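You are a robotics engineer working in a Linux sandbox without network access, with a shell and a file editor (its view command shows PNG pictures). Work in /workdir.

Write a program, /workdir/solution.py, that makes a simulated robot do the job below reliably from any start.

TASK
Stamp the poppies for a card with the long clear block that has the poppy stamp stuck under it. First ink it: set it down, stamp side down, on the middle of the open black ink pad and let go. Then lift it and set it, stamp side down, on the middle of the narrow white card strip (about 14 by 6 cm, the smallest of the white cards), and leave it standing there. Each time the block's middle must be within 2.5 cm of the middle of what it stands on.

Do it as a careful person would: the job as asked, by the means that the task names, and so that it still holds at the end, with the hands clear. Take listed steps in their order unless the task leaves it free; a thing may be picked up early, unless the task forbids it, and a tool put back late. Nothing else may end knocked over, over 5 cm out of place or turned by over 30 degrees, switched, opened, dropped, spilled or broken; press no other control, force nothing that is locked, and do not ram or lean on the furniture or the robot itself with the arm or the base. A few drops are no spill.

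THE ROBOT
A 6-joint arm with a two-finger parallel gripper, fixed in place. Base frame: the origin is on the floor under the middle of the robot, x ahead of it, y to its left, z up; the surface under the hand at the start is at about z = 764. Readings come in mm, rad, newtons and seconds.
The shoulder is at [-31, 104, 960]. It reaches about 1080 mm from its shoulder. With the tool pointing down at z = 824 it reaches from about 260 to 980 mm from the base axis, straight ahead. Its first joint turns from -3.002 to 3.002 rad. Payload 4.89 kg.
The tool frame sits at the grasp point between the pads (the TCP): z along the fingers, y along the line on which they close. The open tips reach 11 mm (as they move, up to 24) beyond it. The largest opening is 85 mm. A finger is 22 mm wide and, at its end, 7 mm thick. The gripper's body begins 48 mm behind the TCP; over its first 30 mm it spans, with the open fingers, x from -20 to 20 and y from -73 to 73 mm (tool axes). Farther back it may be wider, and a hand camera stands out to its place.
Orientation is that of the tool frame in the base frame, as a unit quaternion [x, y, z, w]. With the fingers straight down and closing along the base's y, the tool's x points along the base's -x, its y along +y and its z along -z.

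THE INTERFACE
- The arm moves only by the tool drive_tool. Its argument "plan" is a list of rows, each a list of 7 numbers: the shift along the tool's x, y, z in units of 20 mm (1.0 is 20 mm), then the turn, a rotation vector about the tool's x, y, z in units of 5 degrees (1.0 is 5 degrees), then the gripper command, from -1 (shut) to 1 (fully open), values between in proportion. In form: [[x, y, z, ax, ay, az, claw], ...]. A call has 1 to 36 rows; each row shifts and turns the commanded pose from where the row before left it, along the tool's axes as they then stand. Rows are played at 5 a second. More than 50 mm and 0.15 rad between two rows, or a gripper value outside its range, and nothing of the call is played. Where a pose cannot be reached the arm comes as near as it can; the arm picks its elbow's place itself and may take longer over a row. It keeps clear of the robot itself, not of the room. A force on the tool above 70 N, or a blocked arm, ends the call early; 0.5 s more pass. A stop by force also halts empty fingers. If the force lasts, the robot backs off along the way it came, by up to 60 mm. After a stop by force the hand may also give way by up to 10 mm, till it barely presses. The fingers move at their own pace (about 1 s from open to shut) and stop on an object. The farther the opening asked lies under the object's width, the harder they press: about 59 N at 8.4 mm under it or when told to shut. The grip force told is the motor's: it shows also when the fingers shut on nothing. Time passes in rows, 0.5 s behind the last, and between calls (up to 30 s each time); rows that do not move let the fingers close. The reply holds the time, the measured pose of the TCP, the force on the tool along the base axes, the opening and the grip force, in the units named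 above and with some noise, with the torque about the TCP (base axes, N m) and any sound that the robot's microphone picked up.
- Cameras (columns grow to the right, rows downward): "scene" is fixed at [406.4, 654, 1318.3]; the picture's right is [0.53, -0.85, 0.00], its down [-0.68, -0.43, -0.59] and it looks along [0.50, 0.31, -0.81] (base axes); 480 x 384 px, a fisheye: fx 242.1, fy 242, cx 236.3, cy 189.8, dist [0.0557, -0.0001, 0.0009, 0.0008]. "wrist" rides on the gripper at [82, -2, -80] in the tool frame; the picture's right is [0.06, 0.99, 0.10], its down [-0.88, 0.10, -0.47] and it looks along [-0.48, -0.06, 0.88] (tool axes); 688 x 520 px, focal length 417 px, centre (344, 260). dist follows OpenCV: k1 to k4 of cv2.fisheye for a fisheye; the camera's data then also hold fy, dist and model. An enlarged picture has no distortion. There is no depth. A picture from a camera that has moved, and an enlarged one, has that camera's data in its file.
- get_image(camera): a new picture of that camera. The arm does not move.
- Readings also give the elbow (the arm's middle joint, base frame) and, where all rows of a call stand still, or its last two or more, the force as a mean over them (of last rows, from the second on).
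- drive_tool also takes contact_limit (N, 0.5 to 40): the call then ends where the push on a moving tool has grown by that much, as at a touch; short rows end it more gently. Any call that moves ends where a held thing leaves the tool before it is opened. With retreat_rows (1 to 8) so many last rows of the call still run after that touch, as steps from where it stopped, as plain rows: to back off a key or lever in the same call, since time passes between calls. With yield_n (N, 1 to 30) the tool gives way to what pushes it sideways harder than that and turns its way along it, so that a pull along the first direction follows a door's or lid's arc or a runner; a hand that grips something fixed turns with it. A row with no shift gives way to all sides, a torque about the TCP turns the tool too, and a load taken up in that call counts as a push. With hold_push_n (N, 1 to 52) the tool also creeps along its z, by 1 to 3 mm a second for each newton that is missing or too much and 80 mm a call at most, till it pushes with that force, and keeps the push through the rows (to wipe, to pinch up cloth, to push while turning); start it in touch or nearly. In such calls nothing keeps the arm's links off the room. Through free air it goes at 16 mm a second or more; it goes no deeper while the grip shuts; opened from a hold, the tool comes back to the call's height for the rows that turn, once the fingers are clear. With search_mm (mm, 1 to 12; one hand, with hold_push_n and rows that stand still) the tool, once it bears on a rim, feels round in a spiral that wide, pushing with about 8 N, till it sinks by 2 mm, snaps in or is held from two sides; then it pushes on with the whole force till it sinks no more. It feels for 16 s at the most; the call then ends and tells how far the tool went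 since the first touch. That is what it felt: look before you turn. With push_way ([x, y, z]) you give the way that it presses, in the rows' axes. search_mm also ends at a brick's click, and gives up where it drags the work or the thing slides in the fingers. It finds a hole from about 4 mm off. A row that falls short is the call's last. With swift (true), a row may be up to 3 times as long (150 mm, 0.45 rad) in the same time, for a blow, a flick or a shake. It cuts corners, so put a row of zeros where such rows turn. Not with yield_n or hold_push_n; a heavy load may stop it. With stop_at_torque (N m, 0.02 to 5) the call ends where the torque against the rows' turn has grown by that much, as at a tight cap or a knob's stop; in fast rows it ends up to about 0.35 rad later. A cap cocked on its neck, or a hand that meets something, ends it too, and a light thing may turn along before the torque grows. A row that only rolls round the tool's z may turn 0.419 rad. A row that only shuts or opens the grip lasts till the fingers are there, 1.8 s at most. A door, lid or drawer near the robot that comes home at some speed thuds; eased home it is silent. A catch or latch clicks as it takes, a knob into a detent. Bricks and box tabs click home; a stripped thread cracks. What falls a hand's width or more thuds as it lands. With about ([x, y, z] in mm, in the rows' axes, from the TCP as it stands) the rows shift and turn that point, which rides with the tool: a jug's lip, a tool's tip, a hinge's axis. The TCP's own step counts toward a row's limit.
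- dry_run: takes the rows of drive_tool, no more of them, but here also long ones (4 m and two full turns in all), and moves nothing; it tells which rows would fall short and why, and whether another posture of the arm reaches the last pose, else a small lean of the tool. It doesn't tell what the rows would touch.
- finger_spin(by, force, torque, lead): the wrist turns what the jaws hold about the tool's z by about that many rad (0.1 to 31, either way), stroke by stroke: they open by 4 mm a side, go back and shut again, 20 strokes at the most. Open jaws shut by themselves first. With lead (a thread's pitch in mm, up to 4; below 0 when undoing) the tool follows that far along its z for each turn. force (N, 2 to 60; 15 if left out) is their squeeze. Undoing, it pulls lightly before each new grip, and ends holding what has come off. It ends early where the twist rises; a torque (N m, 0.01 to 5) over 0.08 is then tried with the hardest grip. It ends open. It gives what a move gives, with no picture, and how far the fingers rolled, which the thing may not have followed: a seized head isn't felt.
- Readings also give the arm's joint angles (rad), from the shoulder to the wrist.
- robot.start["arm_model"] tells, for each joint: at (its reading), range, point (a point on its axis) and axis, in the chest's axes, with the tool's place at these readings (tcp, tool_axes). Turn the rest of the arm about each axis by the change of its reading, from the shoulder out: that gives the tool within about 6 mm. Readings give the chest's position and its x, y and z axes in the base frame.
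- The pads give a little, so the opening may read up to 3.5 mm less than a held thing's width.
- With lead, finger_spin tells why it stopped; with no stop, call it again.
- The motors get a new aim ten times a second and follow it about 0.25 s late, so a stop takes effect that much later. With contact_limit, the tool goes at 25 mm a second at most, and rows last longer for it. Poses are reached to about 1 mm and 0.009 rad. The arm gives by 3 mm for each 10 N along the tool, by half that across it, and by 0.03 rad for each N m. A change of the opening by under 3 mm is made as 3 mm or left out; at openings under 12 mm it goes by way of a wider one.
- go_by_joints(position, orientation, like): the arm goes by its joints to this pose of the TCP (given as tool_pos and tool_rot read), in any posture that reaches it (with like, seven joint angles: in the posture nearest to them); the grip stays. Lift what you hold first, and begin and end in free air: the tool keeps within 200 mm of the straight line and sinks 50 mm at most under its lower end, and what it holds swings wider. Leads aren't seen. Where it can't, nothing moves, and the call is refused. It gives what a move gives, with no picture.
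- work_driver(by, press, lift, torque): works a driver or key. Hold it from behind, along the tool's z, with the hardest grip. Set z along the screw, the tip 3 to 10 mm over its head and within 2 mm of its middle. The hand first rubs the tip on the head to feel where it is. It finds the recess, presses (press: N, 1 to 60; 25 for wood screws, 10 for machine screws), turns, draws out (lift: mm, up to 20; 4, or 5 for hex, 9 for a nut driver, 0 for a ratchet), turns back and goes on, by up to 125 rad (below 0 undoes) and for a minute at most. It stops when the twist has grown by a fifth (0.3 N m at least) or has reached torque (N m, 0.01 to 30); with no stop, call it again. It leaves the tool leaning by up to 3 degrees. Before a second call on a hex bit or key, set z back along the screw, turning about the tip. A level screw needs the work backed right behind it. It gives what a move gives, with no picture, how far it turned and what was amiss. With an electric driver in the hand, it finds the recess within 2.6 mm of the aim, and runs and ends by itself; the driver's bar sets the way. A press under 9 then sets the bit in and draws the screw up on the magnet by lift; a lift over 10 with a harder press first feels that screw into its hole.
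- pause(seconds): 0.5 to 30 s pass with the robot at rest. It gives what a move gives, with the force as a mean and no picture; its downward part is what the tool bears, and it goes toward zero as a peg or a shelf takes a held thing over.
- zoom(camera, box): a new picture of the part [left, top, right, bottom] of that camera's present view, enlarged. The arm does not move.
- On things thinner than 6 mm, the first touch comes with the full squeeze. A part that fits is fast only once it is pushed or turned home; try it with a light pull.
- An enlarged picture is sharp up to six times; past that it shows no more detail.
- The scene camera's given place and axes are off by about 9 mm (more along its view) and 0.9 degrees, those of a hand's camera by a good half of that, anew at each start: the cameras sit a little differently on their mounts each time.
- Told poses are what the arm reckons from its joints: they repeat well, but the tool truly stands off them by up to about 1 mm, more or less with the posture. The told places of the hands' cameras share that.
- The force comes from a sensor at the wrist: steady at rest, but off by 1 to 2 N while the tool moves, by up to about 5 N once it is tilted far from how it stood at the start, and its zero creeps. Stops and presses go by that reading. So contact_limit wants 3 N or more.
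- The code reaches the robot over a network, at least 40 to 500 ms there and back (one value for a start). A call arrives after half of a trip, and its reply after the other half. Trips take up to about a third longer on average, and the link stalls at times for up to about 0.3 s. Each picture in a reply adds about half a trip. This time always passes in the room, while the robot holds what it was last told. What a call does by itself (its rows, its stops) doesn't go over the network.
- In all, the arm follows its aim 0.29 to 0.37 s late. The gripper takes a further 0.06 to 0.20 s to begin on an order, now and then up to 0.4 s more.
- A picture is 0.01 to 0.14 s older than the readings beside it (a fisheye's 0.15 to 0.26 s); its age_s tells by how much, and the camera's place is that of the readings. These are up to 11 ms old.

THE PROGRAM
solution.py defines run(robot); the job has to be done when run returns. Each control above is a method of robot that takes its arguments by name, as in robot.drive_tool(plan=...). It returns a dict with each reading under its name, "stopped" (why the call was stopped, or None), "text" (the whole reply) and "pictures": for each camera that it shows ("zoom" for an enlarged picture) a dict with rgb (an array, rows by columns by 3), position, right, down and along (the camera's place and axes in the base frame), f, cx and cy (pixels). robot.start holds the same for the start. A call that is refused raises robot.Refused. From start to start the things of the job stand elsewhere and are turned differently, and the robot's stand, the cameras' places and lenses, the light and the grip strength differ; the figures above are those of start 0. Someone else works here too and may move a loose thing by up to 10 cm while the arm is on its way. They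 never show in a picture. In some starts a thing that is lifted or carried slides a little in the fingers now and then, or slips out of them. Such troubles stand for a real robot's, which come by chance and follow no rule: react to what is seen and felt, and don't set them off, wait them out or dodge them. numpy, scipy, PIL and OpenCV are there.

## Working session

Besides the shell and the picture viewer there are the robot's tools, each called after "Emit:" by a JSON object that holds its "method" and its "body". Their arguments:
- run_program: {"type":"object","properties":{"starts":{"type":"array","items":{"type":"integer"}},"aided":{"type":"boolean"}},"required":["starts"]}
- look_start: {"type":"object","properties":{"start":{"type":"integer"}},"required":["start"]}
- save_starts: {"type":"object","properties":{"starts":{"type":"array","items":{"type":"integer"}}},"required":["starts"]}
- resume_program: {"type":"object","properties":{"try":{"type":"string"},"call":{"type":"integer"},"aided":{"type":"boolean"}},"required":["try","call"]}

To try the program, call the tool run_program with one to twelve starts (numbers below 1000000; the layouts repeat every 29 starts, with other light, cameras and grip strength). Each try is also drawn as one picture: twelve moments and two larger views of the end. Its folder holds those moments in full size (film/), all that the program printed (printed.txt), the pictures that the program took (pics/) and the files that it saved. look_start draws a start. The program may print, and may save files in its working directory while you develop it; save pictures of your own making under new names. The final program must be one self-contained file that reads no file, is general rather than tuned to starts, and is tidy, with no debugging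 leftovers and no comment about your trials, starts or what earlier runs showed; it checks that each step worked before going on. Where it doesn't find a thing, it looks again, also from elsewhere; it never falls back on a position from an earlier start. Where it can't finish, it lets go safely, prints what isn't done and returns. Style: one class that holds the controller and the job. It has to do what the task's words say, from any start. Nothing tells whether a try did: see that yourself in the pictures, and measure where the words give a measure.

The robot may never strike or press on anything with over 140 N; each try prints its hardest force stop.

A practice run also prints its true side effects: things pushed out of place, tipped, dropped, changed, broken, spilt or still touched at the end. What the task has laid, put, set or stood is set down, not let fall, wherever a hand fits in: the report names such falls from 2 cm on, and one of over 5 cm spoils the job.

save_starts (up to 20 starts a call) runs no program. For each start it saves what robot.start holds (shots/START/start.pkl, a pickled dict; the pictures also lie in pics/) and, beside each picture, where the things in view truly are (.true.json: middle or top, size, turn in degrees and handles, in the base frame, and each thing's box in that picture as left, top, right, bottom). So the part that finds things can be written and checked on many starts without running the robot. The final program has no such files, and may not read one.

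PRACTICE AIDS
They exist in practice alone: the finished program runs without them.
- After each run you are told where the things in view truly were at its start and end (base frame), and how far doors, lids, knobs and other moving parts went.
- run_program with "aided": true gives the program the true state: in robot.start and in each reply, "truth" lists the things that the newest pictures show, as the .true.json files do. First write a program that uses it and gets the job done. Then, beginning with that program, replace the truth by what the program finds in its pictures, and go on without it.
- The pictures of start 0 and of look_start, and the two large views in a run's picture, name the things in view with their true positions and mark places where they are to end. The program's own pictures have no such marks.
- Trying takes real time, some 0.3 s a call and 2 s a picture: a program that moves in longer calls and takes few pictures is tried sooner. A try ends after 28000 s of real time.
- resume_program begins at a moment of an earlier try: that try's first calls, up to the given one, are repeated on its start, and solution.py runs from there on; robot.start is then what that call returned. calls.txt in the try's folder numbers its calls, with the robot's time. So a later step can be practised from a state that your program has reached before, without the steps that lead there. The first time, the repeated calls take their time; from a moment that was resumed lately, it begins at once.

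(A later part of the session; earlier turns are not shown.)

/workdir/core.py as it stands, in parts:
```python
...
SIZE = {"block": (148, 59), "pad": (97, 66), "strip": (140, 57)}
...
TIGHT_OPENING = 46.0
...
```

```bash
cd /workdir && wc core.py && sed -n 1,420p core.py
```

```text
  861  4621 40074 core.py
"""Ink the poppy stamp on the black pad, then stand it on the white card strip.

Lengths are in mm and angles in rad. A pose is a 4 x 4 matrix in the base frame.
A thing's x axis runs along its length and its z axis points up. The block's
origin is the middle of its underside, where the print shows; the origin of the
pad and of the strip is the middle of the top face.
"""
import contextlib
import functools
import itertools
from types import SimpleNamespace

import cv2
import numpy as np
from numpy.linalg import inv, norm
from scipy.optimize import least_squares
from scipy.spatial.transform import Rotation

# The things: length and width, and how far the origin lies above the desk.
SIZE = {"block": (148, 59), "pad": (97, 66), "strip": (140, 57)}
LEVEL = {"block": 3.5, "pad": 21.0, "strip": 5.5}
BLOCK_THICKNESS = 16.0
STAMP_SIZE = (78, 54)
STAMP_THICKNESS = LEVEL["block"]
FELT_SIZE = (76, 46)
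MAT_THICKNESS = 3.0
NOMINAL_DESK = 764.0

# Looking, always from high enough for the hand to clear whatever stands on the desk.
# A sweep gives each view's bearing (degrees) and range from the robot, its tilt and its spin;
# a close view has a tilt from the vertical and a swing away from the robot's side.
VIEW_DISTANCE = 480.0
CLEAR_HEIGHT = 320.0
LEAST_RANGE = 400.0
SWEEP = ((70, 760, 0.45, 0.0), (60, 920, 0.5, -1.1), (54, 780, 0.85, 0.0),
         (48, 660, 0.15, 0.0), (42, 920, 0.5, 1.1), (27, 720, 0.3, 0.0))
WIDE_SWEEP = ((88, 780, 0.45, 0.0), (72, 940, 0.5, 1.1), (68, 620, 0.2, 0.0), (56, 820, 0.4, 0.0),
              (48, 1000, 0.6, -1.1), (38, 600, 0.2, 0.0), (28, 900, 0.5, -1.1), (10, 700, 0.3, 0.0))
CLOSE_VIEWS = {"block": ((0.3, 0.0), (0.5, 0.5), (0.5, -0.5)),
               "pad": ((0.1, 0.0), (0.4, 0.4), (0.4, -0.4)),
               "strip": ((0.45, 0.0), (0.85, 0.0), (0.7, 0.4), (0.7, -0.4))}
ZOOM = {"block": 1.7, "pad": 1.7, "strip": 2.3}
LEAST_SCORE = {"block": 0.2, "pad": 0.58, "strip": 0.6}
LEAST_MATCHES = 24

# Handling.
LEANS = np.radians([0, 10, 18, 25, 30, 35, 40])
FULL_OPENING = 85.0
CLEAR_OPENING = 73.0
TIGHT_OPENING = 46.0
FINGER_REACH = 19.4  # beyond the TCP, at the block's width
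FINGER_WIDTH = 22.0
TIP_DEPTH = 1.0  # below the block's underside
HOVER = 60.0
CARRY_HEIGHT = 51.0
TOLERANCE = 15.0
MOST_ATTEMPTS = 10

TOOL_DOWN = np.diag([-1.0, 1.0, -1.0, 1.0])
CAMERA_DOWN = np.array([[0, 1, 0, 0], [1, 0, 0, 0], [0, 0, -1, 0], [0, 0, 0, 1.0]])


def pose(x=0.0, y=0.0, z=0.0, yaw=0.0, pitch=0.0, roll=0.0):
    matrix = np.eye(4)
    matrix[:3, :3] = Rotation.from_euler("ZYX", [yaw, pitch, roll]).as_matrix()
    matrix[:3, 3] = x, y, z
    return matrix


def values_of(matrix):
    """The arguments of `pose` that give this matrix."""
    return np.array([*matrix[:3, 3], *Rotation.from_matrix(matrix[:3, :3]).as_euler("ZYX")])


def yaw_of(matrix):
    return np.arctan2(matrix[1, 0], matrix[0, 0])


def tilt_of(matrix):
    return np.arccos(min(matrix[2, 2], 1.0))


def level(matrix, z):
    return pose(*matrix[:2, 3], z, yaw_of(matrix))


def apply(matrix, points):
    return np.asarray(points, float) @ matrix[:3, :3].T + matrix[:3, 3]


def gap(one, other):
    """Level distance between the origins of two poses."""
    return float(norm(one[:2, 3] - other[:2, 3]))


def wrap(angle, period=2 * np.pi):
    return (angle + period / 2) % period - period / 2


def corners(size, *heights):
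    return [(x * size[0] / 2, y * size[1] / 2, z) for z in heights
            for x, y in ((-1, -1), (1, -1), (1, 1), (-1, 1))]


def overlap(block, place, size):
    """Whether the block lies over, or close by, a rectangle of this size at a place."""
    outlines = [apply(matrix, corners(np.add(extent, 18), 0))[:, :2]
                for matrix, extent in ((block, SIZE["block"]), (place, size))]
    return cv2.intersectConvexConvex(*np.float32(outlines))[0] > 0


def disc(diameter):
    return cv2.getStructuringElement(cv2.MORPH_ELLIPSE, (diameter, diameter))


def shifted(image, x, y):
    return np.roll(image, (-round(y), -round(x)), (0, 1))


def band(image, length, width, x=0.0, y=0.0):
    """For each pixel, the mean over a box whose middle lies (x, y) from it."""
    return shifted(cv2.blur(image, (round(length), round(width))), x, y)


class PoppyStamper:
    """The controller and the job."""

    def __init__(self, robot):
        self.robot = robot
        self.state = robot.start
        self.desk = NOMINAL_DESK
        self.camera_fix = np.eye(4)
        self.print_features = None
        self.places = {}
        self.overview = []
        self.close_views = {}
        self.doubted = {}
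        self.opening = FULL_OPENING
        self.hold = None
        self.inked = False
        self.arm = self.measure_arm()
        self.mount = inv(self.tool()) @ self.make_view(robot.start["pictures"]["wrist"]).told

    # ------------------------------------------------------------ pictures

    def tool(self):
        matrix = pose(*self.state["tool_pos"])
        matrix[:3, :3] = Rotation.from_quat(self.state["tool_rot"]).as_matrix()
        return matrix

    def make_view(self, picture):
        """A wrist picture with its camera and a mask of what the hand leaves free."""
        told = pose(*picture["position"])
        told[:3, :3] = np.column_stack([picture[k] for k in ("right", "down", "along")])
        lens = np.array([[picture["f"], 0, picture["cx"] - 0.5],
                         [0, picture["f"], picture["cy"] - 0.5], [0, 0, 1]])
        rgb = np.asarray(picture["rgb"], np.float32)
        view = SimpleNamespace(rgb=rgb, told=told, lens=lens, tool=self.tool(),
                               free=np.ones(rgb.shape[:2], np.uint8))
        half = self.state["gripper_width"] / 2
        parts = [corners((46, 150), -46, -70)]
        for side in (-1, 1):
            tip = itertools.product((-15, 15), (half - 3, half + 14), (26 - half / 4,))
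            root = itertools.product((-25, 25), (half - 14, 78), (-48,))
            parts.append(np.array([*tip, *root]) * (1, side, 1))
        for part in parts:
            view.free[self.silhouette(view, apply(view.tool, part))] = 0
        return view

    def camera(self, view):
        return view.told @ self.camera_fix

    def project(self, view, points):
        pixels = apply(inv(self.camera(view)), points) @ view.lens.T
        return pixels[:, :2] / np.maximum(pixels[:, 2:], 5.0)

    def silhouette(self, view, points):
        mask = np.zeros(view.free.shape, np.uint8)
        hull = cv2.convexHull(self.project(view, points).round().astype(np.int32))
        return cv2.fillConvexPoly(mask, hull, 1) > 0

    def rectify(self, view, plane, radius, scale=1.0):
        """The view as seen square on to a plane, `scale` pixels to the mm, and its valid part."""
        camera = self.camera(view)
        local = inv(camera) @ plane @ pose(-radius, -radius)
        warp = view.lens @ (local[:3, [0, 1, 3]] / (scale, scale, 1))
        shrink = view.lens[0, 0] / norm(camera[:3, 3] - plane[:3, 3]) / scale
        source = cv2.GaussianBlur(view.rgb, (0, 0), 0.4 * shrink) if shrink > 1.2 else view.rgb
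        size = (round(2 * radius * scale) + 1,) * 2
        image = cv2.warpPerspective(source, warp, size, borderMode=cv2.BORDER_REPLICATE,
                                    flags=cv2.INTER_LINEAR | cv2.WARP_INVERSE_MAP)
        valid = cv2.warpPerspective(view.free, warp, size,
                                    flags=cv2.INTER_NEAREST | cv2.WARP_INVERSE_MAP)
        return image, valid

    def features(self, view, plane, radius, scale):
        """SIFT features of the rectified view: points in the base frame, and descriptors."""
        image, valid = self.rectify(view, plane, radius, scale)
        grey = cv2.normalize(np.sqrt(image.mean(axis=2)), None, 0, 255, cv2.NORM_MINMAX, cv2.CV_8U)
        keys, marks = cv2.SIFT_create(2500, contrastThreshold=0.02).detectAndCompute(grey, valid)
        flat = np.reshape([key.pt for key in keys], (-1, 2)) / scale - radius
        return apply(plane, np.column_stack([flat, np.zeros(len(flat))])), marks

    @staticmethod
    def match(one, other):
        """The points of two sets of features that belong together."""
        pairs = []
        if min(len(one[0]), len(other[0])) >= 2:
            pairs = [a for a, b in cv2.BFMatcher().knnMatch(one[1], other[1], k=2)
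                     if a.distance < 0.8 * b.distance]
        return one[0][[a.queryIdx for a in pairs]], other[0][[a.trainIdx for a in pairs]]

    def gaze_spot(self, view):
        """Where the middle of the view meets the desk."""
        camera = self.camera(view)
        return pose(*(camera[:3, 3] + camera[:3, 2] * (self.desk - camera[2, 3]) / camera[2, 2]))

    def calibrate(self, views):
        """Find how the camera truly sits, so that the views' rays meet, and the desk's height."""
        found = [self.features(view, self.gaze_spot(view), 400, 1.0) for view in views]
        pairs = []
        for i, j in itertools.combinations(range(len(views)), 2):
            points = self.match(found[i], found[j])
            near = norm(points[0] - points[1], axis=1) < 35
            if near.sum() >= 8:
                pairs.append([(views[k], apply(inv(self.camera(views[k])), p[near]))
                              for k, p in zip((i, j), points)])
        if len(pairs) < 3:
            return False

        def as_fix(error):
            return pose(*(4.0 * error[:3]), *(0.008 * error[3:]))

        def meet(error):
            fix, misses, heights = as_fix(error), [], []
            for (view_a, rays_a), (view_b, rays_b) in pairs:
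                a, b = view_a.told @ fix, view_b.told @ fix
                rays_a, rays_b = rays_a @ a[:3, :3].T, rays_b @ b[:3, :3].T
                base, normal = b[:3, 3] - a[:3, 3], np.cross(rays_a, rays_b)
                square = (normal ** 2).sum(axis=1)
                misses.append(normal @ base / np.sqrt(square))
                along = (np.cross(base, rays_b) * normal).sum(axis=1) / square
                heights.append(a[2, 3] + along * rays_a[:, 2])
            return np.concatenate(misses), np.concatenate(heights)

        error = np.zeros(6)
        for loss in ("soft_l1", "cauchy"):
            error = least_squares(lambda e: np.concatenate([2 * meet(e)[0], e, e, e]),
                                  error, loss=loss).x
        misses, heights = meet(error)
        good = np.abs(misses) < 1.0
        if good.sum() < 40:
            return False
        self.camera_fix = as_fix(error)
        self.desk = float(np.median(heights[good])) - MAT_THICKNESS
        return True

    # --------------------------------------------------- things in a picture

    def plane(self, name, near):
        return pose(*near[:2, 3], self.desk + LEVEL[name])

    @staticmethod
    def scan(layers, plane, reach, judge):
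        """Best score and pose of a shape within `reach` of the middle of rectified layers.

        `judge` gets a yaw and the layers turned by it, and scores each pixel as
        the middle of the shape, lying along the rows.
        """
        radius = len(layers) // 2
        allowed = cv2.circle(np.zeros(layers.shape[:2], np.uint8), (radius, radius), reach, 1, -1)

        def best_at(degrees):
            turn = cv2.getRotationMatrix2D((radius, radius), float(degrees), 1.0)
            turned = cv2.split(cv2.warpAffine(layers, turn, allowed.shape))
            scores = judge(np.radians(degrees), *turned)
            _, score, _, (x, y) = cv2.minMaxLoc(scores, allowed)
            return score, degrees, x - radius, y - radius

        rough = max(map(best_at, range(0, 180, 3)))[1]
        score, degrees, x, y = max(map(best_at, rough + np.arange(-2, 2.1, 0.5)))
        return score, plane @ pose(yaw=np.radians(degrees)) @ pose(x, y)

    def fit_block(self, view, near, reach):
        """Two thin bright outlines, one above the other, round a dark print with clear ends."""
        length, width = SIZE["block"]
        plane, layers = self.plane("block", near), []
        for height, operation, scale in ((0, cv2.MORPH_TOPHAT, 0.1),
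                                         (BLOCK_THICKNESS, cv2.MORPH_TOPHAT, 0.1),
                                         (0, cv2.MORPH_BLACKHAT, 0.3)):
            image, valid = self.rectify(view, plane @ pose(z=height), reach + 85)
            lines = cv2.morphologyEx(np.log(image[..., 1:].mean(axis=2) + 10), operation, disc(7))
            layers.append(valid * lines / (lines + scale))

        def judge(_, lower, upper, ink):
            edges = (lower + upper) / 2
            outline = sum(band(edges, length - 20, 2, y=side * width / 2 + 0.5)
                          + band(edges, 2, width - 16, x=side * (length - 1) / 2 + 0.5)
                          - band(edges, length - 20, 5, y=side * (width / 2 + 5))
                          - band(edges, 16, width - 16, x=side * 52) for side in (-1, 1)) / 4
            printed = np.minimum(band(ink, 30, 36, x=-16), band(ink, 30, 36, x=16))
            printed -= np.maximum(band(ink, 14, 40, x=-50), band(ink, 14, 40, x=50))
            return np.sqrt(np.maximum(outline, 0) * np.maximum(printed, 0))

        return self.scan(np.dstack(layers), plane, reach, judge)

    def learn_print(self, view, block):
        """Remember the stamp's print, by which the block is known on any ground."""
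        points, marks = self.features(view, block, 60, 2.0)
        points = apply(inv(block), points)
        own = (np.abs(points[:, :2]) < np.array(STAMP_SIZE) / 2 - 3).all(axis=1)
        if own.sum() >= 3 * LEAST_MATCHES:
            self.print_features = points[own], marks[own]

    def track_block(self, view, near, reach):
        """The block's full pose from its print, or None."""
        model, seen = self.match(self.print_features, self.features(view, near, reach + 45, 2.0))
        if len(model) < LEAST_MATCHES:
            return None
        flat = apply(inv(near), seen)
        shift, good = cv2.estimateAffine2D(model[:, :2].copy(), flat[:, :2].copy(),
                                           ransacReprojThreshold=2.0)
        if shift is None or good.sum() < LEAST_MATCHES or np.linalg.det(shift[:, :2]) < 0.4:
            return None
        good = good.ravel() > 0
        model, pixels = model[good], self.project(view, seen[good])
        rough = near @ pose(*shift[:, 2], yaw=yaw_of(shift))
        fit = least_squares(
            lambda step: (self.project(view, apply(rough @ pose(*step), model)) - pixels).ravel(),
            np.zeros(6), loss="soft_l1", f_scale=0.5, x_scale=[1, 1, 1, 0.02, 0.02, 0.02])
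        return rough @ pose(*fit.x) if np.median(np.abs(fit.fun)) < 1.0 else None

    def fit_pad(self, view, near, reach):
        """A black rectangle that, unlike the cutting mat, has no bright lines on it."""
        length, width = SIZE["pad"]
        half_way = pose(z=(LEVEL["pad"] - MAT_THICKNESS) / 2)
        plane = self.plane("pad", near) @ inv(half_way)
        image, valid = self.rectify(view, plane, reach + 85)
        white = np.percentile(view.rgb[..., 1], 98)
        green = image[..., 1] + 2 * np.maximum(image[..., 1] - image[..., ::2].max(axis=2), 0)
        light = cv2.GaussianBlur(green, (0, 0), 0.7) / white * valid
        closed = cv2.morphologyEx(light, cv2.MORPH_CLOSE, disc(17))
        lines = closed - cv2.blur(cv2.erode(light, disc(7)), (5, 5))
        dark = 1 - 2 * np.clip(np.maximum((closed - 0.25) / 0.2, (lines - 0.1) / 0.1), 0, 1)

        def judge(_, dark):
            inside = band(dark, length, width)
            around = sum(band(dark, length - 10, 10, y=side * (width / 2 + 8))
                         + band(dark, 10, width - 10, x=side * (length / 2 + 8))
                         for side in (-1, 1)) / 4
            return (inside - around) / 2

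        score, place = self.scan((dark * valid).astype(np.float32), plane, reach, judge)
        return score, place @ half_way

    def fit_felt(self, view, pad):
        """Centre a bare pad on its felt, which is a shade lighter than the rim round it."""
        length, width = FELT_SIZE
        plane = self.plane("pad", pad)
        shade = np.log(self.rectify(view, plane, 70)[0].mean(axis=2) + 5)

        def judge(_, shade):
            steps = []
            for side in (-1, 1):
                steps.append(band(shade, length - 8, 3, y=side * (width / 2 - 1))
                             - band(shade, length - 8, 3, y=side * (width / 2 + 2)))
                steps.append(band(shade, 3, width - 8, x=side * (length / 2 - 1))
                             - band(shade, 3, width - 8, x=side * (length / 2 + 2)))
            inner = length - 6, width - 6
            spread = band(shade ** 2, *inner) - band(shade, *inner) ** 2
            return sum(np.tanh(np.maximum(step, 0) / 0.3) for step in steps) / 4 - 5 * spread

        score, felt = self.scan(shade, plane, 15, judge)
        agrees = abs(wrap(yaw_of(felt) - yaw_of(pad), np.pi)) < 0.2
        return felt if agrees and score > 0.3 else pad

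    def fit_strip(self, view, near, reach):
        """A plain white rectangle with edges round it.

        Where it lies on card of its own shade, only the cut edge that faces the
        camera and an end that sticks out may show, so these count the most.
        """
        length, width = SIZE["strip"]
        plane = self.plane("strip", near)
        image, valid = self.rectify(view, plane, reach + 85)
        white = valid * (image.min(axis=2) > 0.45 * np.percentile(view.rgb.min(axis=2), 98))
        layers = np.dstack([cv2.GaussianBlur(image, (0, 0), 0.6), white.astype(np.float32)])
        step, smooth = np.array([1, 0, -3, 0, 3, 0, -1]) / 3, np.ones(7) / 7

        def judge(yaw, red, green, blue, white):
            across, along = (sum(cv2.sepFilter2D(c, -1, *kernels) ** 2 for c in (red, green, blue))
                             for kernels in ((smooth, step), (step, smooth)))
            unrest = np.sqrt(band(across + along, length - 12, width - 12) / 2 + 0.2)

            def evidence(energy, size, spots):
                level = np.sqrt(band(energy, *size) + 0.2) / 1.25
                return [np.maximum(1 - unrest / shifted(level, x, y), 0) for x, y in spots]

            sides = [evidence(across, (length / 5 - 3, 3),
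                              [(k * length / 5, side * width / 2) for k in range(-2, 3)])
                     for side in (-1, 1)]
            ends = [evidence(along, (3, width / 2 - 3),
                             [(end * length / 2, k * width / 4) for k in (-1, 1)])
                    for end in (-1, 1)]
            overall = sum(itertools.chain(*sides, *ends)) / 14
            camera_y = (inv(plane @ pose(yaw=yaw)) @ self.camera(view))[1, 3]
            facing = functools.reduce(np.minimum, sides[int(camera_y > 0)])
            free_end = np.maximum(*(functools.reduce(np.minimum, [*end, sides[0][k], sides[1][k]])
                                    for end, k in zip(ends, (0, -1))))
            plain = (band(white, length, width) > 0.93) / (1 + (unrest / 5) ** 4)
            return plain * (overall + facing + 2 * free_end) / 4

        return self.scan(layers, plane, reach, judge)

    def covered_area(self, views, place, blocks):
        """The square mm round a place that went plain or black between two like views.

        That is ground onto which a card or the pad has come. What the block
        hides in either of its poses is left out.
        """
```

```bash
cd /workdir && sed -n 420,861p core.py
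```

```text
        """
        shades, compared = [], np.float32(1)
        for view in views:
            masked = SimpleNamespace(**{**vars(view), "free": view.free.copy()})
            for block in blocks:
                body = apply(block, corners(SIZE["block"], -STAMP_THICKNESS, BLOCK_THICKNESS))
                masked.free[self.silhouette(view, body)] = 0
            image, valid = self.rectify(masked, place, 135)
            compared = compared * cv2.erode(valid, disc(11)).astype(np.float32)
            shades.append(image.mean(axis=2) / np.percentile(image, 95))
        textures = []
        for shade in shades:
            detail = cv2.GaussianBlur(shade, (0, 0), 0.8) - cv2.GaussianBlur(shade, (0, 0), 1.6)
            energy = band(compared * detail ** 2, 11, 11) / (band(compared, 11, 11) + 0.01)
            textures.append(np.sqrt(np.abs(energy)))
        plain = textures[0] > 3 * textures[1] + 0.001
        black = band(shades[0] - shades[1], 5, 5) > 0.55
        return np.count_nonzero((plain | black) * compared)

    # -------------------------------------------------------------- motion

    def measure_arm(self):
        chest = pose(*self.state["chest position"])
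        chest[:3, :3] = np.transpose(self.state["chest axes"])
        model = self.state["arm_model"]
        points, axes = np.array(model["point"]), np.array(model["axis"])
        return SimpleNamespace(
            hub=apply(chest, points[0]),
            side=(points[5] - points[0]) @ axes[1],
            span=sum(norm(np.cross(points[b] - points[a], axes[1])) for a, b in ((1, 3), (3, 4))),
            link=abs((points[6] - points[4]) @ axes[5]),
            hand=(model["tcp"] - points[5]) @ axes[6])

    def posture(self, tool):
        """The reach left to spare at a tool pose, and the angles of the first and last joints."""
        across, along = tool[:3, 0], tool[:3, 2]
        wrist = tool[:3, 3] - self.arm.hand * along - self.arm.hub
        first = np.arctan2(wrist[1], wrist[0]) - np.arcsin(min(1, self.arm.side / norm(wrist[:2])))
        normal = np.array([-np.sin(first), np.cos(first), 0])
        link = np.cross(normal, along)
        link /= norm(link)
        spare = self.arm.span - norm(wrist + self.arm.link * link - self.arm.side * normal)
        return spare, first, np.arctan2(np.cross(link, across) @ along, link @ across)

    def reachable(self, tool, margin=1.0):
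        spare, _, last = self.posture(tool)
        return spare > 16 * margin and abs(last) < 3.0 - 0.16 * margin

    def drawn_in(self, tool, spare):
        """The tool pose, shifted towards the robot until so much reach is left to spare."""
        outward = tool[:2, 3] - self.arm.hub[:2]
        for shift in range(0, 300, 2):
            nearer = pose(*(-shift * outward / norm(outward))) @ tool
            if self.posture(nearer)[0] >= spare:
                break
        return nearer

    def route(self, goal, step):
        """Tool poses on the way to a goal, inside the arm's reach and its wrist's range."""
        ends, least = [], 12.0
        for tool in (self.tool(), goal):
            values = values_of(tool @ TOOL_DOWN)
            spare, first, last = self.posture(tool)
            values[3] = first - last + wrap(values[3] - first + last)
            ends.append(values)
            least = min(least, spare - 2)
        way = np.linspace(*ends, 41)
        for values in way[1:-1]:
            values[:3] = self.drawn_in(pose(*values) @ TOOL_DOWN, least)[:3, 3]
        legs = np.diff(way, axis=0)
        rows = np.maximum(norm(legs[:, :3], axis=1) / step, norm(legs[:, 3:], axis=1) / 0.1)
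        rows = np.concatenate([[0], np.cumsum(rows + 1e-9)])
        return [pose(*(np.interp(row, rows, column) for column in way.T)) @ TOOL_DOWN
                for row in np.linspace(0, rows[-1], int(np.ceil(rows[-1])) + 1)]

    def drive(self, rows, **limits):
        claw = 2 * self.opening / FULL_OPENING - 1
        plan = [[*map(float, row), claw] for row in rows]
        for first in range(0, len(plan), 36):
            self.state = self.robot.drive_tool(plan=plan[first:first + 36], **limits)
            if self.state["stopped"]:
                return

    def advance(self, goal, step, **limits):
        """Drive towards a tool pose, `step` mm a row; tells whether the tool got there."""
        if not self.reachable(goal, 0.1):
            raise RuntimeError("a goal is out of reach")
        way = self.route(goal, step)
        legs = [inv(a) @ b for a, b in zip(way, way[1:])]
        rows = [[*leg[:3, 3] / 20, *np.degrees(Rotation.from_matrix(leg[:3, :3]).as_rotvec()) / 5]
                for leg in legs]
        self.drive(rows + [np.zeros(6)] * 2, **limits)
        return not self.state["stopped"] and norm((self.tool() - goal)[:3, 3]) < 6

    def move(self, goal, step=40.0, **limits):
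        if not self.advance(goal, step, **limits):
            raise RuntimeError(self.state["stopped"] or "the arm fell short of its goal")

    def rise_to(self, height):
        """Raise the tool to at least this height above the desk."""
        rise = self.desk + height - self.tool()[2, 3]
        if rise > 0:
            self.move(self.drawn_in(pose(z=rise) @ self.tool(), 4), 15)

    def set_fingers(self, opening):
        if opening != self.opening:
            self.opening = opening
            self.drive(np.zeros((3, 6)))

    def holding(self):
        return self.opening == TIGHT_OPENING and abs(self.state["gripper_width"] - SIZE["block"][1]) < 7

    # ------------------------------------------------------ finding things

    def snap(self, zoom=None):
        if zoom is None:
            return self.make_view(self.robot.get_image(camera="wrist")["pictures"]["wrist"])
        half = np.array(self.robot.start["pictures"]["wrist"]["rgb"].shape[1::-1]) / 2
        box = [int(edge) for edge in (*(half - half / zoom), *(half + half / zoom))]
        return self.make_view(self.robot.zoom(camera="wrist", box=box)["pictures"]["zoom"])

    def aim(self, spot, tilt, swing=0.0, spin=0.0):
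        """Point the camera at a spot, from farther back where the reach demands it."""
        x, y, _ = spot[:3, 3] - self.arm.hub
        for slant in np.arange(tilt, 1.6, 0.05):
            axis = pose(*spot[:3, 3], np.arctan2(y, x) + swing, -min(slant, 0.9))
            camera = axis @ pose(z=VIEW_DISTANCE + 300 * max(slant - 0.9, 0), yaw=spin)
            goal = camera @ CAMERA_DOWN @ inv(self.mount)
            if self.reachable(goal) and gap(goal, pose(*self.arm.hub)) > LEAST_RANGE:
                self.move(goal)
                return True
        return False

    def survey(self, sweep):
        """Take pictures all over the desk."""
        self.rise_to(CLEAR_HEIGHT)
        self.overview = []
        for bearing, distance, tilt, spin in sweep:
            spot = pose(*self.arm.hub[:2], self.desk, np.radians(bearing)) @ pose(distance)
            if self.aim(spot, tilt, spin=spin):
                self.overview.append(self.snap())

    def fit(self, name, view, near, reach):
        fitter = {"block": self.fit_block, "pad": self.fit_pad, "strip": self.fit_strip}[name]
        return fitter(view, near, reach)

    def white_middle(self):
        """The middle of the largest white area that the survey shows."""
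        middle = pose(*np.mean([self.gaze_spot(view)[:3, 3] for view in self.overview], axis=0))
        votes = 0
        for view in self.overview:
            image, valid = self.rectify(view, middle, 600, 0.2)
            white = image.min(axis=2) > 0.7 * np.percentile(view.rgb.min(axis=2), 98)
            votes = votes + valid * np.where(white, 1, -1)
        white = cv2.morphologyEx(np.uint8(votes > 0), cv2.MORPH_OPEN, disc(11))
        count, _, stats, centres = cv2.connectedComponentsWithStats(white)
        if count < 2:
            return middle
        return middle @ pose(*(centres[1 + stats[1:, cv2.CC_STAT_AREA].argmax()] / 0.2 - 600))

    def guesses(self, name):
        """Where the survey suggests that a thing may be, the likeliest place first."""
        if name == "strip":  # white on white may not show from afar
            yield self.white_middle()
        fits = [self.fit(name, view, self.gaze_spot(view), 280) for view in self.overview]
        ranked = sorted(fits, reverse=True, key=lambda fit: fit[0] ** 4 + sum(
            score ** 4 for score, place in fits if gap(place, fit[1]) < 30))
        tried = []
        for _, place in ranked:
            if len(tried) < 3 and all(gap(place, other) > 60 for other in tried):
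                tried.append(place)
                yield place

    def candidates(self, name):
        if name in self.places:
            yield self.places[name]
            self.survey(SWEEP)
        yield from self.guesses(name)
        self.survey(WIDE_SWEEP)
        yield from self.guesses(name)

    def inspect_block(self, near):
        """The pose of the block if a close view shows it there, or None."""
        for vantage in CLOSE_VIEWS["block"]:
            if not self.aim(near, *vantage):
                continue
            view = self.snap(ZOOM["block"])
            if self.print_features is None:
                score, place = self.fit_block(view, near, 130)
                if score > LEAST_SCORE["block"]:
                    if gap(place, near) < 40:
                        self.learn_print(view, place)
                    near = place
            if self.print_features is not None:
                block = self.track_block(view, near, 140)
                if block is not None and -6 < block[2, 3] - self.desk < 35:
                    return block
        return None

    def inspect_target(self, name, near):
        """The pose of the pad or the strip on which two close views agree, or None."""
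        sightings = [self.places[name]] if name in self.places else []
        for vantage in CLOSE_VIEWS[name]:
            if not self.aim(near, *vantage):
                continue
            view = self.snap(ZOOM[name])
            score, place = self.fit(name, view, near, 130)
            if score < LEAST_SCORE[name]:
                continue
            near = self.fit_felt(view, place) if name == "pad" else place
            if gap(near, self.gaze_spot(view)) < 50 and any(
                    gap(near, other) < 10 for other in sightings):
                self.close_views[name] = view
                return near
            sightings.append(near)
        return None

    def find(self, name):
        """Look closely where a thing was last seen, and then all over the desk."""
        for near in self.candidates(name):
            place = self.inspect_block(near) if name == "block" else self.inspect_target(name, near)
            if place is not None:
                self.places[name] = place
                return
        raise LookupError(f"the {name} was not found")

    # --------------------------------------------------- handling the block

    def hold_for(self, block, shift, flip, lean):
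        """The tool's pose in the block's frame, and by how much desk or pad keep it higher."""
        tips = apply(block, list(itertools.product(shift + np.array([-18, 0, 18]),
                                                   (-44, -30, 30, 44), (-TIP_DEPTH,))))
        on_pad = (np.abs(apply(inv(self.places["pad"]), tips)[:, :2])
                  < np.array(SIZE["pad"]) / 2).all(axis=1)
        raised = max(np.max(self.desk + np.where(on_pad, LEVEL["pad"], 1) - tips[:, 2]), 0)
        height = FINGER_REACH * np.cos(lean) + FINGER_WIDTH / 2 * np.sin(lean) - TIP_DEPTH
        return pose(shift, 0, height + raised, flip, lean) @ TOOL_DOWN, raised

    def workable(self, tool, margin):
        return self.reachable(tool, margin) and self.reachable(pose(z=HOVER) @ tool, margin)

    def plan_goal(self, block, hold, name):
        """Cost and pose of the best way to stand the block on a place, given the hold on it."""
        wrist = self.posture(block @ hold)[2]
        best = np.inf, None
        for turn in np.radians(range(-180, 180, 10)):
            goal = self.places[name] @ pose(z=STAMP_THICKNESS, yaw=turn)
            askew = abs(wrap(turn, np.pi))
            cost = 0.03 * abs(wrist) + 0.1 * abs(self.posture(goal @ hold)[2] - wrist)
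            if name == "pad":
                cost += 2 * askew + 2 * overlap(goal, self.places["strip"], SIZE["strip"])
            else:
                cost += 10 * askew
            if cost < best[0] and self.workable(goal @ hold, 1.0):
                best = cost, goal
        return best

    def plan_hold(self, block, name):
        """The most upright and central hold with which the arm reaches the block and a place."""
        best = np.inf, None
        for shift, lean, flip in itertools.product((0, 20, -20, 40, -40), LEANS, (0, np.pi)):
            hold, raised = self.hold_for(block, shift, flip, lean)
            cost = lean + abs(shift) / 12 + raised / 3
            if raised < 12 and cost < best[0] and self.workable(block @ hold, 0.4):
                cost += self.plan_goal(block, hold, name)[0]
                if cost < best[0]:
                    best = cost, hold
        if best[1] is None:
            raise RuntimeError("no hold on the block is within reach")
        return best[1]

    def sight_block(self):
        """Find the block anew below the open hand; tells whether it lies as expected."""
        expected = self.places["block"]
        block = self.track_block(self.snap(), expected, 110)
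        if block is None:
            raise RuntimeError("the block has been moved")
        self.places["block"] = level(block, block[2, 3]) if tilt_of(block) < 0.05 else block
        return gap(block, expected) < 8 and abs(yaw_of(inv(expected) @ block)) < 0.1

    def measure_hold(self):
        """See how the block sits in the fingers, between which it can only slide and pitch."""
        block = self.track_block(self.snap(), self.held_block(), 40)
        if block is None or not self.holding():
            raise RuntimeError("the block is not in the hand")
        x, _, z, flip, lean, _ = values_of(inv(block) @ self.tool() @ TOOL_DOWN)
        self.hold = pose(x, 0, z, np.pi * round(flip / np.pi), lean) @ TOOL_DOWN

    def held_block(self):
        return self.tool() @ inv(self.hold)

    def pick(self, name):
        """Grip the block across its width; gives the pose it is to have on the named place."""
        for _ in range(3):
            hold = self.plan_hold(self.places["block"], name)
            self.move(pose(z=HOVER) @ self.places["block"] @ hold)
            if self.sight_block():
                break
        else:
            raise RuntimeError("the block does not lie still")
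        block = self.places["block"]
        self.set_fingers(CLEAR_OPENING)
        self.move(block @ pose(z=30) @ hold, 15)
        if not self.advance(block @ hold, 5, contact_limit=6):
            raise RuntimeError("the fingers met something on the way down")
        self.set_fingers(TIGHT_OPENING)
        self.hold = hold
        self.measure_hold()
        return self.plan_goal(block, hold, name)[1]

    def convey(self, goal):
        """Carry the block to above a goal, low and slowly, so that a slip does no harm."""
        height = self.desk + CARRY_HEIGHT
        self.move(pose(z=height - self.held_block()[2, 3]) @ self.tool(), 8)
        self.measure_hold()
        for place in (self.held_block(), goal):
            self.move(level(place, height) @ self.hold, 10, contact_limit=8)
        self.measure_hold()
        self.move(level(goal, height) @ self.hold, 10, contact_limit=8)

    def set_down(self, goal):
        """Lower the block until it bears on what lies at the goal."""
        if self.advance(pose(z=6) @ goal @ self.hold, 4, contact_limit=5):
            self.advance(pose(z=-8) @ goal @ self.hold, 1.2, contact_limit=4)
        touched = bool(self.state["stopped"])
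        self.measure_hold()
        block = self.held_block()
        if not touched or abs(block[2, 3] - goal[2, 3]) > 8 or gap(block, goal) > TOLERANCE:
            raise RuntimeError("the block did not come to rest where it should")

    def let_go(self):
        """Open the fingers and draw the hand up clear of the block."""
        self.set_fingers(max(self.opening, CLEAR_OPENING))
        if self.hold is not None:
            self.places["block"] = level(self.held_block(), self.desk + LEVEL["pad"] / 2)
        self.hold = None
        self.rise_to(LEVEL["pad"] + FINGER_REACH + HOVER)

    def carry(self, name):
        goal = self.pick(name)
        self.convey(goal)
        self.set_down(goal)
        self.let_go()
        self.find("block")

    def recover(self):
        """Free the hand, setting a block that is still held back where it first lay."""
        if self.holding():
            goal = self.plan_goal(self.held_block(), self.hold, "home")[1]
            if goal is None:
                raise LookupError("no free place for the block is within reach")
            self.convey(goal)
            self.set_down(goal)
        self.let_go()
        self.find("block")

    def give_up(self):
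        """Lower whatever is held until it bears on something, and let go."""
        with contextlib.suppress(RuntimeError, self.robot.Refused):
            if self.holding():
                drop = self.held_block()[2, 3] - self.desk
                self.advance(pose(z=-drop) @ self.tool(), 2, contact_limit=4)
            self.let_go()

    # ------------------------------------------------------------- the job

    def stands_on(self, name, tolerance=TOLERANCE):
        block, target = self.places["block"], self.places[name]
        return (gap(block, target) < tolerance and tilt_of(block) < 0.12
                and abs(block[2, 3] - STAMP_THICKNESS - target[2, 3]) < 9)

    def stayed_put(self, name, block_before):
        """Whether the thing now under the block still lies as it did before the carry.

        A doubt is dropped once a clear view has shown the thing in the same place.
        """
        place, before = self.places[name], self.close_views[name]
        if name in self.doubted and gap(self.doubted[name], place) < 5:
            return True
        self.move(before.tool)
        views = before, self.snap(ZOOM[name])
        if self.covered_area(views, place, (block_before, self.places["block"])) < 200:
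            return True
        self.doubted[name] = place
        return False

    def stamp_on(self, name):
        """Stand the block on the middle of the pad or the strip, and check that it is there."""
        self.find(name)
        block_before = self.places["block"]
        self.carry(name)
        if not self.stands_on(name):
            raise RuntimeError(f"the block is not on the middle of the {name}")
        if not self.stayed_put(name, block_before):
            raise RuntimeError(f"the {name} has been moved")

    def take_stock(self):
        """Calibrate the camera on the desk and find the three things of the job."""
        for sweep in (SWEEP, WIDE_SWEEP):
            self.survey(sweep)
            if self.calibrate(self.overview):
                break
        else:
            raise LookupError("the desk was not found")
        for name in ("strip", "pad", "block"):
            self.find(name)
        self.places["home"] = level(self.places["block"], self.desk)

    def attempt(self):
        """Do what is left of the job; a stamp that has been down elsewhere is inked again."""
        if "home" in self.places:
            self.recover()
        else:
            self.take_stock()
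        if not (self.inked and self.stands_on("pad", 2 * TOLERANCE)):
            self.inked = False
            if overlap(self.places["block"], self.places["pad"], SIZE["pad"]):
                self.carry("home")
            self.stamp_on("pad")
            self.inked = True
        self.stamp_on("strip")

    def run(self):
        """Try until the job is done. A RuntimeError is a setback; a LookupError ends the job."""
        for _ in range(MOST_ATTEMPTS):
            try:
                self.attempt()
            except (RuntimeError, self.robot.Refused) as setback:
                print(f"Setback: {setback}")
            except LookupError as missing:
                print(f"Giving up: {missing}")
                break
            else:
                print("Done: the stamp was inked and stands on the middle of the strip.")
                return
        self.give_up()
        print("Not done:", "standing the stamp on the strip." if self.inked
              else "inking the stamp, and standing it on the strip.")


def run(robot):
    PoppyStamper(robot).run()
```

```bash
cd /workdir && cat build.py devtail.py brief.py; ls; awk 'length>100' core.py
```

```text
import sys,pickle
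sc=eval(sys.argv[1]) if len(sys.argv)>1 else None
t=open('core.py').read()+open('devtail.py').read()
if sc: t+='\nSCEN='+repr({tuple(pickle.load(open(f'shots/{s}/start.pkl','rb'))['tool_pos']):v for s,v in sc.items()})+'\n'+open('devhook.py').read()
open('solution.py','w').write(t)


# ---- development logging
import pickle, sys, time, traceback
_out, _log = [], []
def _fmt(v):
    if isinstance(v, np.ndarray) and v.shape == (4, 4):
        if v[2, 2] < 0: v = v @ TOOL_DOWN
        a = values_of(v); return '<%.1f %.1f %.1f | %.1f %.1f %.1f>' % (*a[:3], *np.degrees(a[3:]))
    if isinstance(v, SimpleNamespace): return 'v%s' % getattr(v, 'n', '')
    if isinstance(v, (tuple, list)): return '(' + ' '.join(map(_fmt, v)) + ')'
    if isinstance(v, (float, np.floating)): return '%.2f' % v
    return str(v)
def _wrap(name):
    f = getattr(PoppyStamper, name)
    def g(self, *a, **k):
        t = time.process_time()
        try: r = f(self, *a, **k)
        except Exception as e:
            _out.append(f'{name}{_fmt(a)} RAISED {e!r}'); raise
        s = self.state; x = ''
        if name in ('advance', 'set_fingers'): x = f" at {_fmt(self.tool())} F{s['ft_force']} w{s['gripper_width']} g{s['grasp_force']} t{s['t']} {s.get('stopped') or ''}"
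        if name == 'measure_hold': x = ' hold ' + _fmt(self.hold) + ' block ' + _fmt(self.tool() @ inv(self.hold))
        if name == 'calibrate': x = f' desk {self.desk:.1f} fix {_fmt(self.camera_fix)}'
        if name == 'make_view':
            r.n = len(_log); w = dict(a[0]); w['png'] = cv2.imencode('.png', w.pop('rgb'))[1]
            tag = '/'.join(fr.name for fr in traceback.extract_stack() if fr.name in dir(PoppyStamper) and fr.name not in ('run', 'work', 'step'))
            _log.append(dict(tag=tag, pic=w, last={k: v for k, v in s.items() if k != 'pictures'}, places=dict(self.places), hold=self.hold, desk=self.desk, fix=self.camera_fix))
            _out.append(f'view {r.n} {tag}'); return r
        _out.append(f'{name}{_fmt(a)} -> {_fmt(r)}{x} [{time.process_time() - t:.1f}s]')
        return r
    setattr(PoppyStamper, name, g)
for _n in 'advance set_fingers measure_hold calibrate make_view fit_block fit_pad fit_felt fit_strip track_block plan_hold white_middle find stands_on covers carry covered_area'.split():
    if hasattr(PoppyStamper, _n): _wrap(_n)
def run(robot):
    try: PoppyStamper(robot).run()
    finally:
        open('out.txt', 'w').write('\n'.join(_out)); pickle.dump(_log, open('log.pkl', 'wb'))
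import json,glob,numpy as np
TR={}
for d in glob.glob('shots/*'):
    for f in glob.glob(d+'/pics/*.true.json'):
        j=json.load(open(f)); j=j if isinstance(j,list) else j.get('things',j)
        for t in j:
            if 'centre' in t: TR.setdefault(t['name'],{})[int(d[6:])%29]=np.array(t['centre'])
NM={'pad':'black ink pad','strip':'white card strip'}
import sys,glob,re
for d in sorted(sum((glob.glob(f'runs/{a}*') for a in sys.argv[1:]),[])):
    try: T=open(d+'/out.txt').read().split('\n')
    except: continue
    s=d[5:].replace('_start',' ')+' ';last=None
    for l in T:
        if l.startswith('calibrate'): s+='desk '+re.search(r'desk (\S+)',l)[1]
        m=re.match(r'fit_(block|pad|strip).* (\d+)\) -> \((\S+)',l)
        if m:
            k=m[1][0].upper() if m[2]=='280' else m[1][0]
            s+=(' '+k+':' if k!=last else ',')+'%d'%round(100*float(m[3]));last=k
        m=re.match(r'measure_hold.* hold <(\S+) \S+ (\S+) \| \S+ (\S+)',l)
        if m:
            x,z,p=map(float,m.groups());s+=(' h:' if last!='h' else ',')+'%.0f'%z+('x%.0f'%x if abs(x)>2 else '')+('p%.0f'%p if abs(p)>2 else '');last='h'
        if 'RAISED' in l and not l.startswith('carry'): s+=' !'+l[:8];last=None
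        if l.startswith('track') and '-> None' in l: s+=' T-';last=None
        if l.startswith('covered_area'): s+=' CH'+re.search(r'-> (\d+)',l)[1];last=None
        if l.startswith('STAGED'): s+=' '+l[7:].replace(' ','');last=None
        m=re.match(r'track_block.* 140\) -> <(\S+) (\S+)',l)
        if m: B=np.array([float(m[1]),float(m[2])])
        m=re.match(r'stands_on\((pad|strip)\)',l)
        if m: s+=' ON-%s=%.1f'%(m[1],np.linalg.norm(B-TR[NM[m[1]]][int(d.split('start')[1])%29][:2]));last=None
    print(s)
aided.py
brief.py
build.py
core.py
core_v0.py
core_v1.py
data.py
devhook.py
devtail.py
expo.py
mont.py
pics
runs
shots
show.sh
solution.py
start0
summ.py
t_cal.py
t_calm.py
t_ch.py
t_ch2.py
t_cov.py
t_crop.py
t_crop2.py
t_felt.py
t_fit.py
t_inl.py
t_lib.py
t_m1.py
t_m2.py
t_m3.py
t_st.py
t_strip.py
t_track.py
t_v.py
view
        return self.opening == TIGHT_OPENING and abs(self.state["gripper_width"] - SIZE["block"][1]) < 7
```

```bash
cd /workdir && python - <<'E'
s=open('core.py').read()
old='''        return self.opening == TIGHT_OPENING and abs(self.state["gripper_width"] - SIZE["block"][1]) < 7
'''
new='''        width = self.state["gripper_width"]
        return self.opening == TIGHT_OPENING and abs(width - SIZE["block"][1]) < 7
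'''
assert old in s
open('core.py','w').write(s.replace(old,new))
E
awk 'length>100' core.py; python build.py; tail -5 solution.py
```

```text
    if hasattr(PoppyStamper, _n): _wrap(_n)
def run(robot):
    try: PoppyStamper(robot).run()
    finally:
        open('out.txt', 'w').write('\n'.join(_out)); pickle.dump(_log, open('log.pkl', 'wb'))
```

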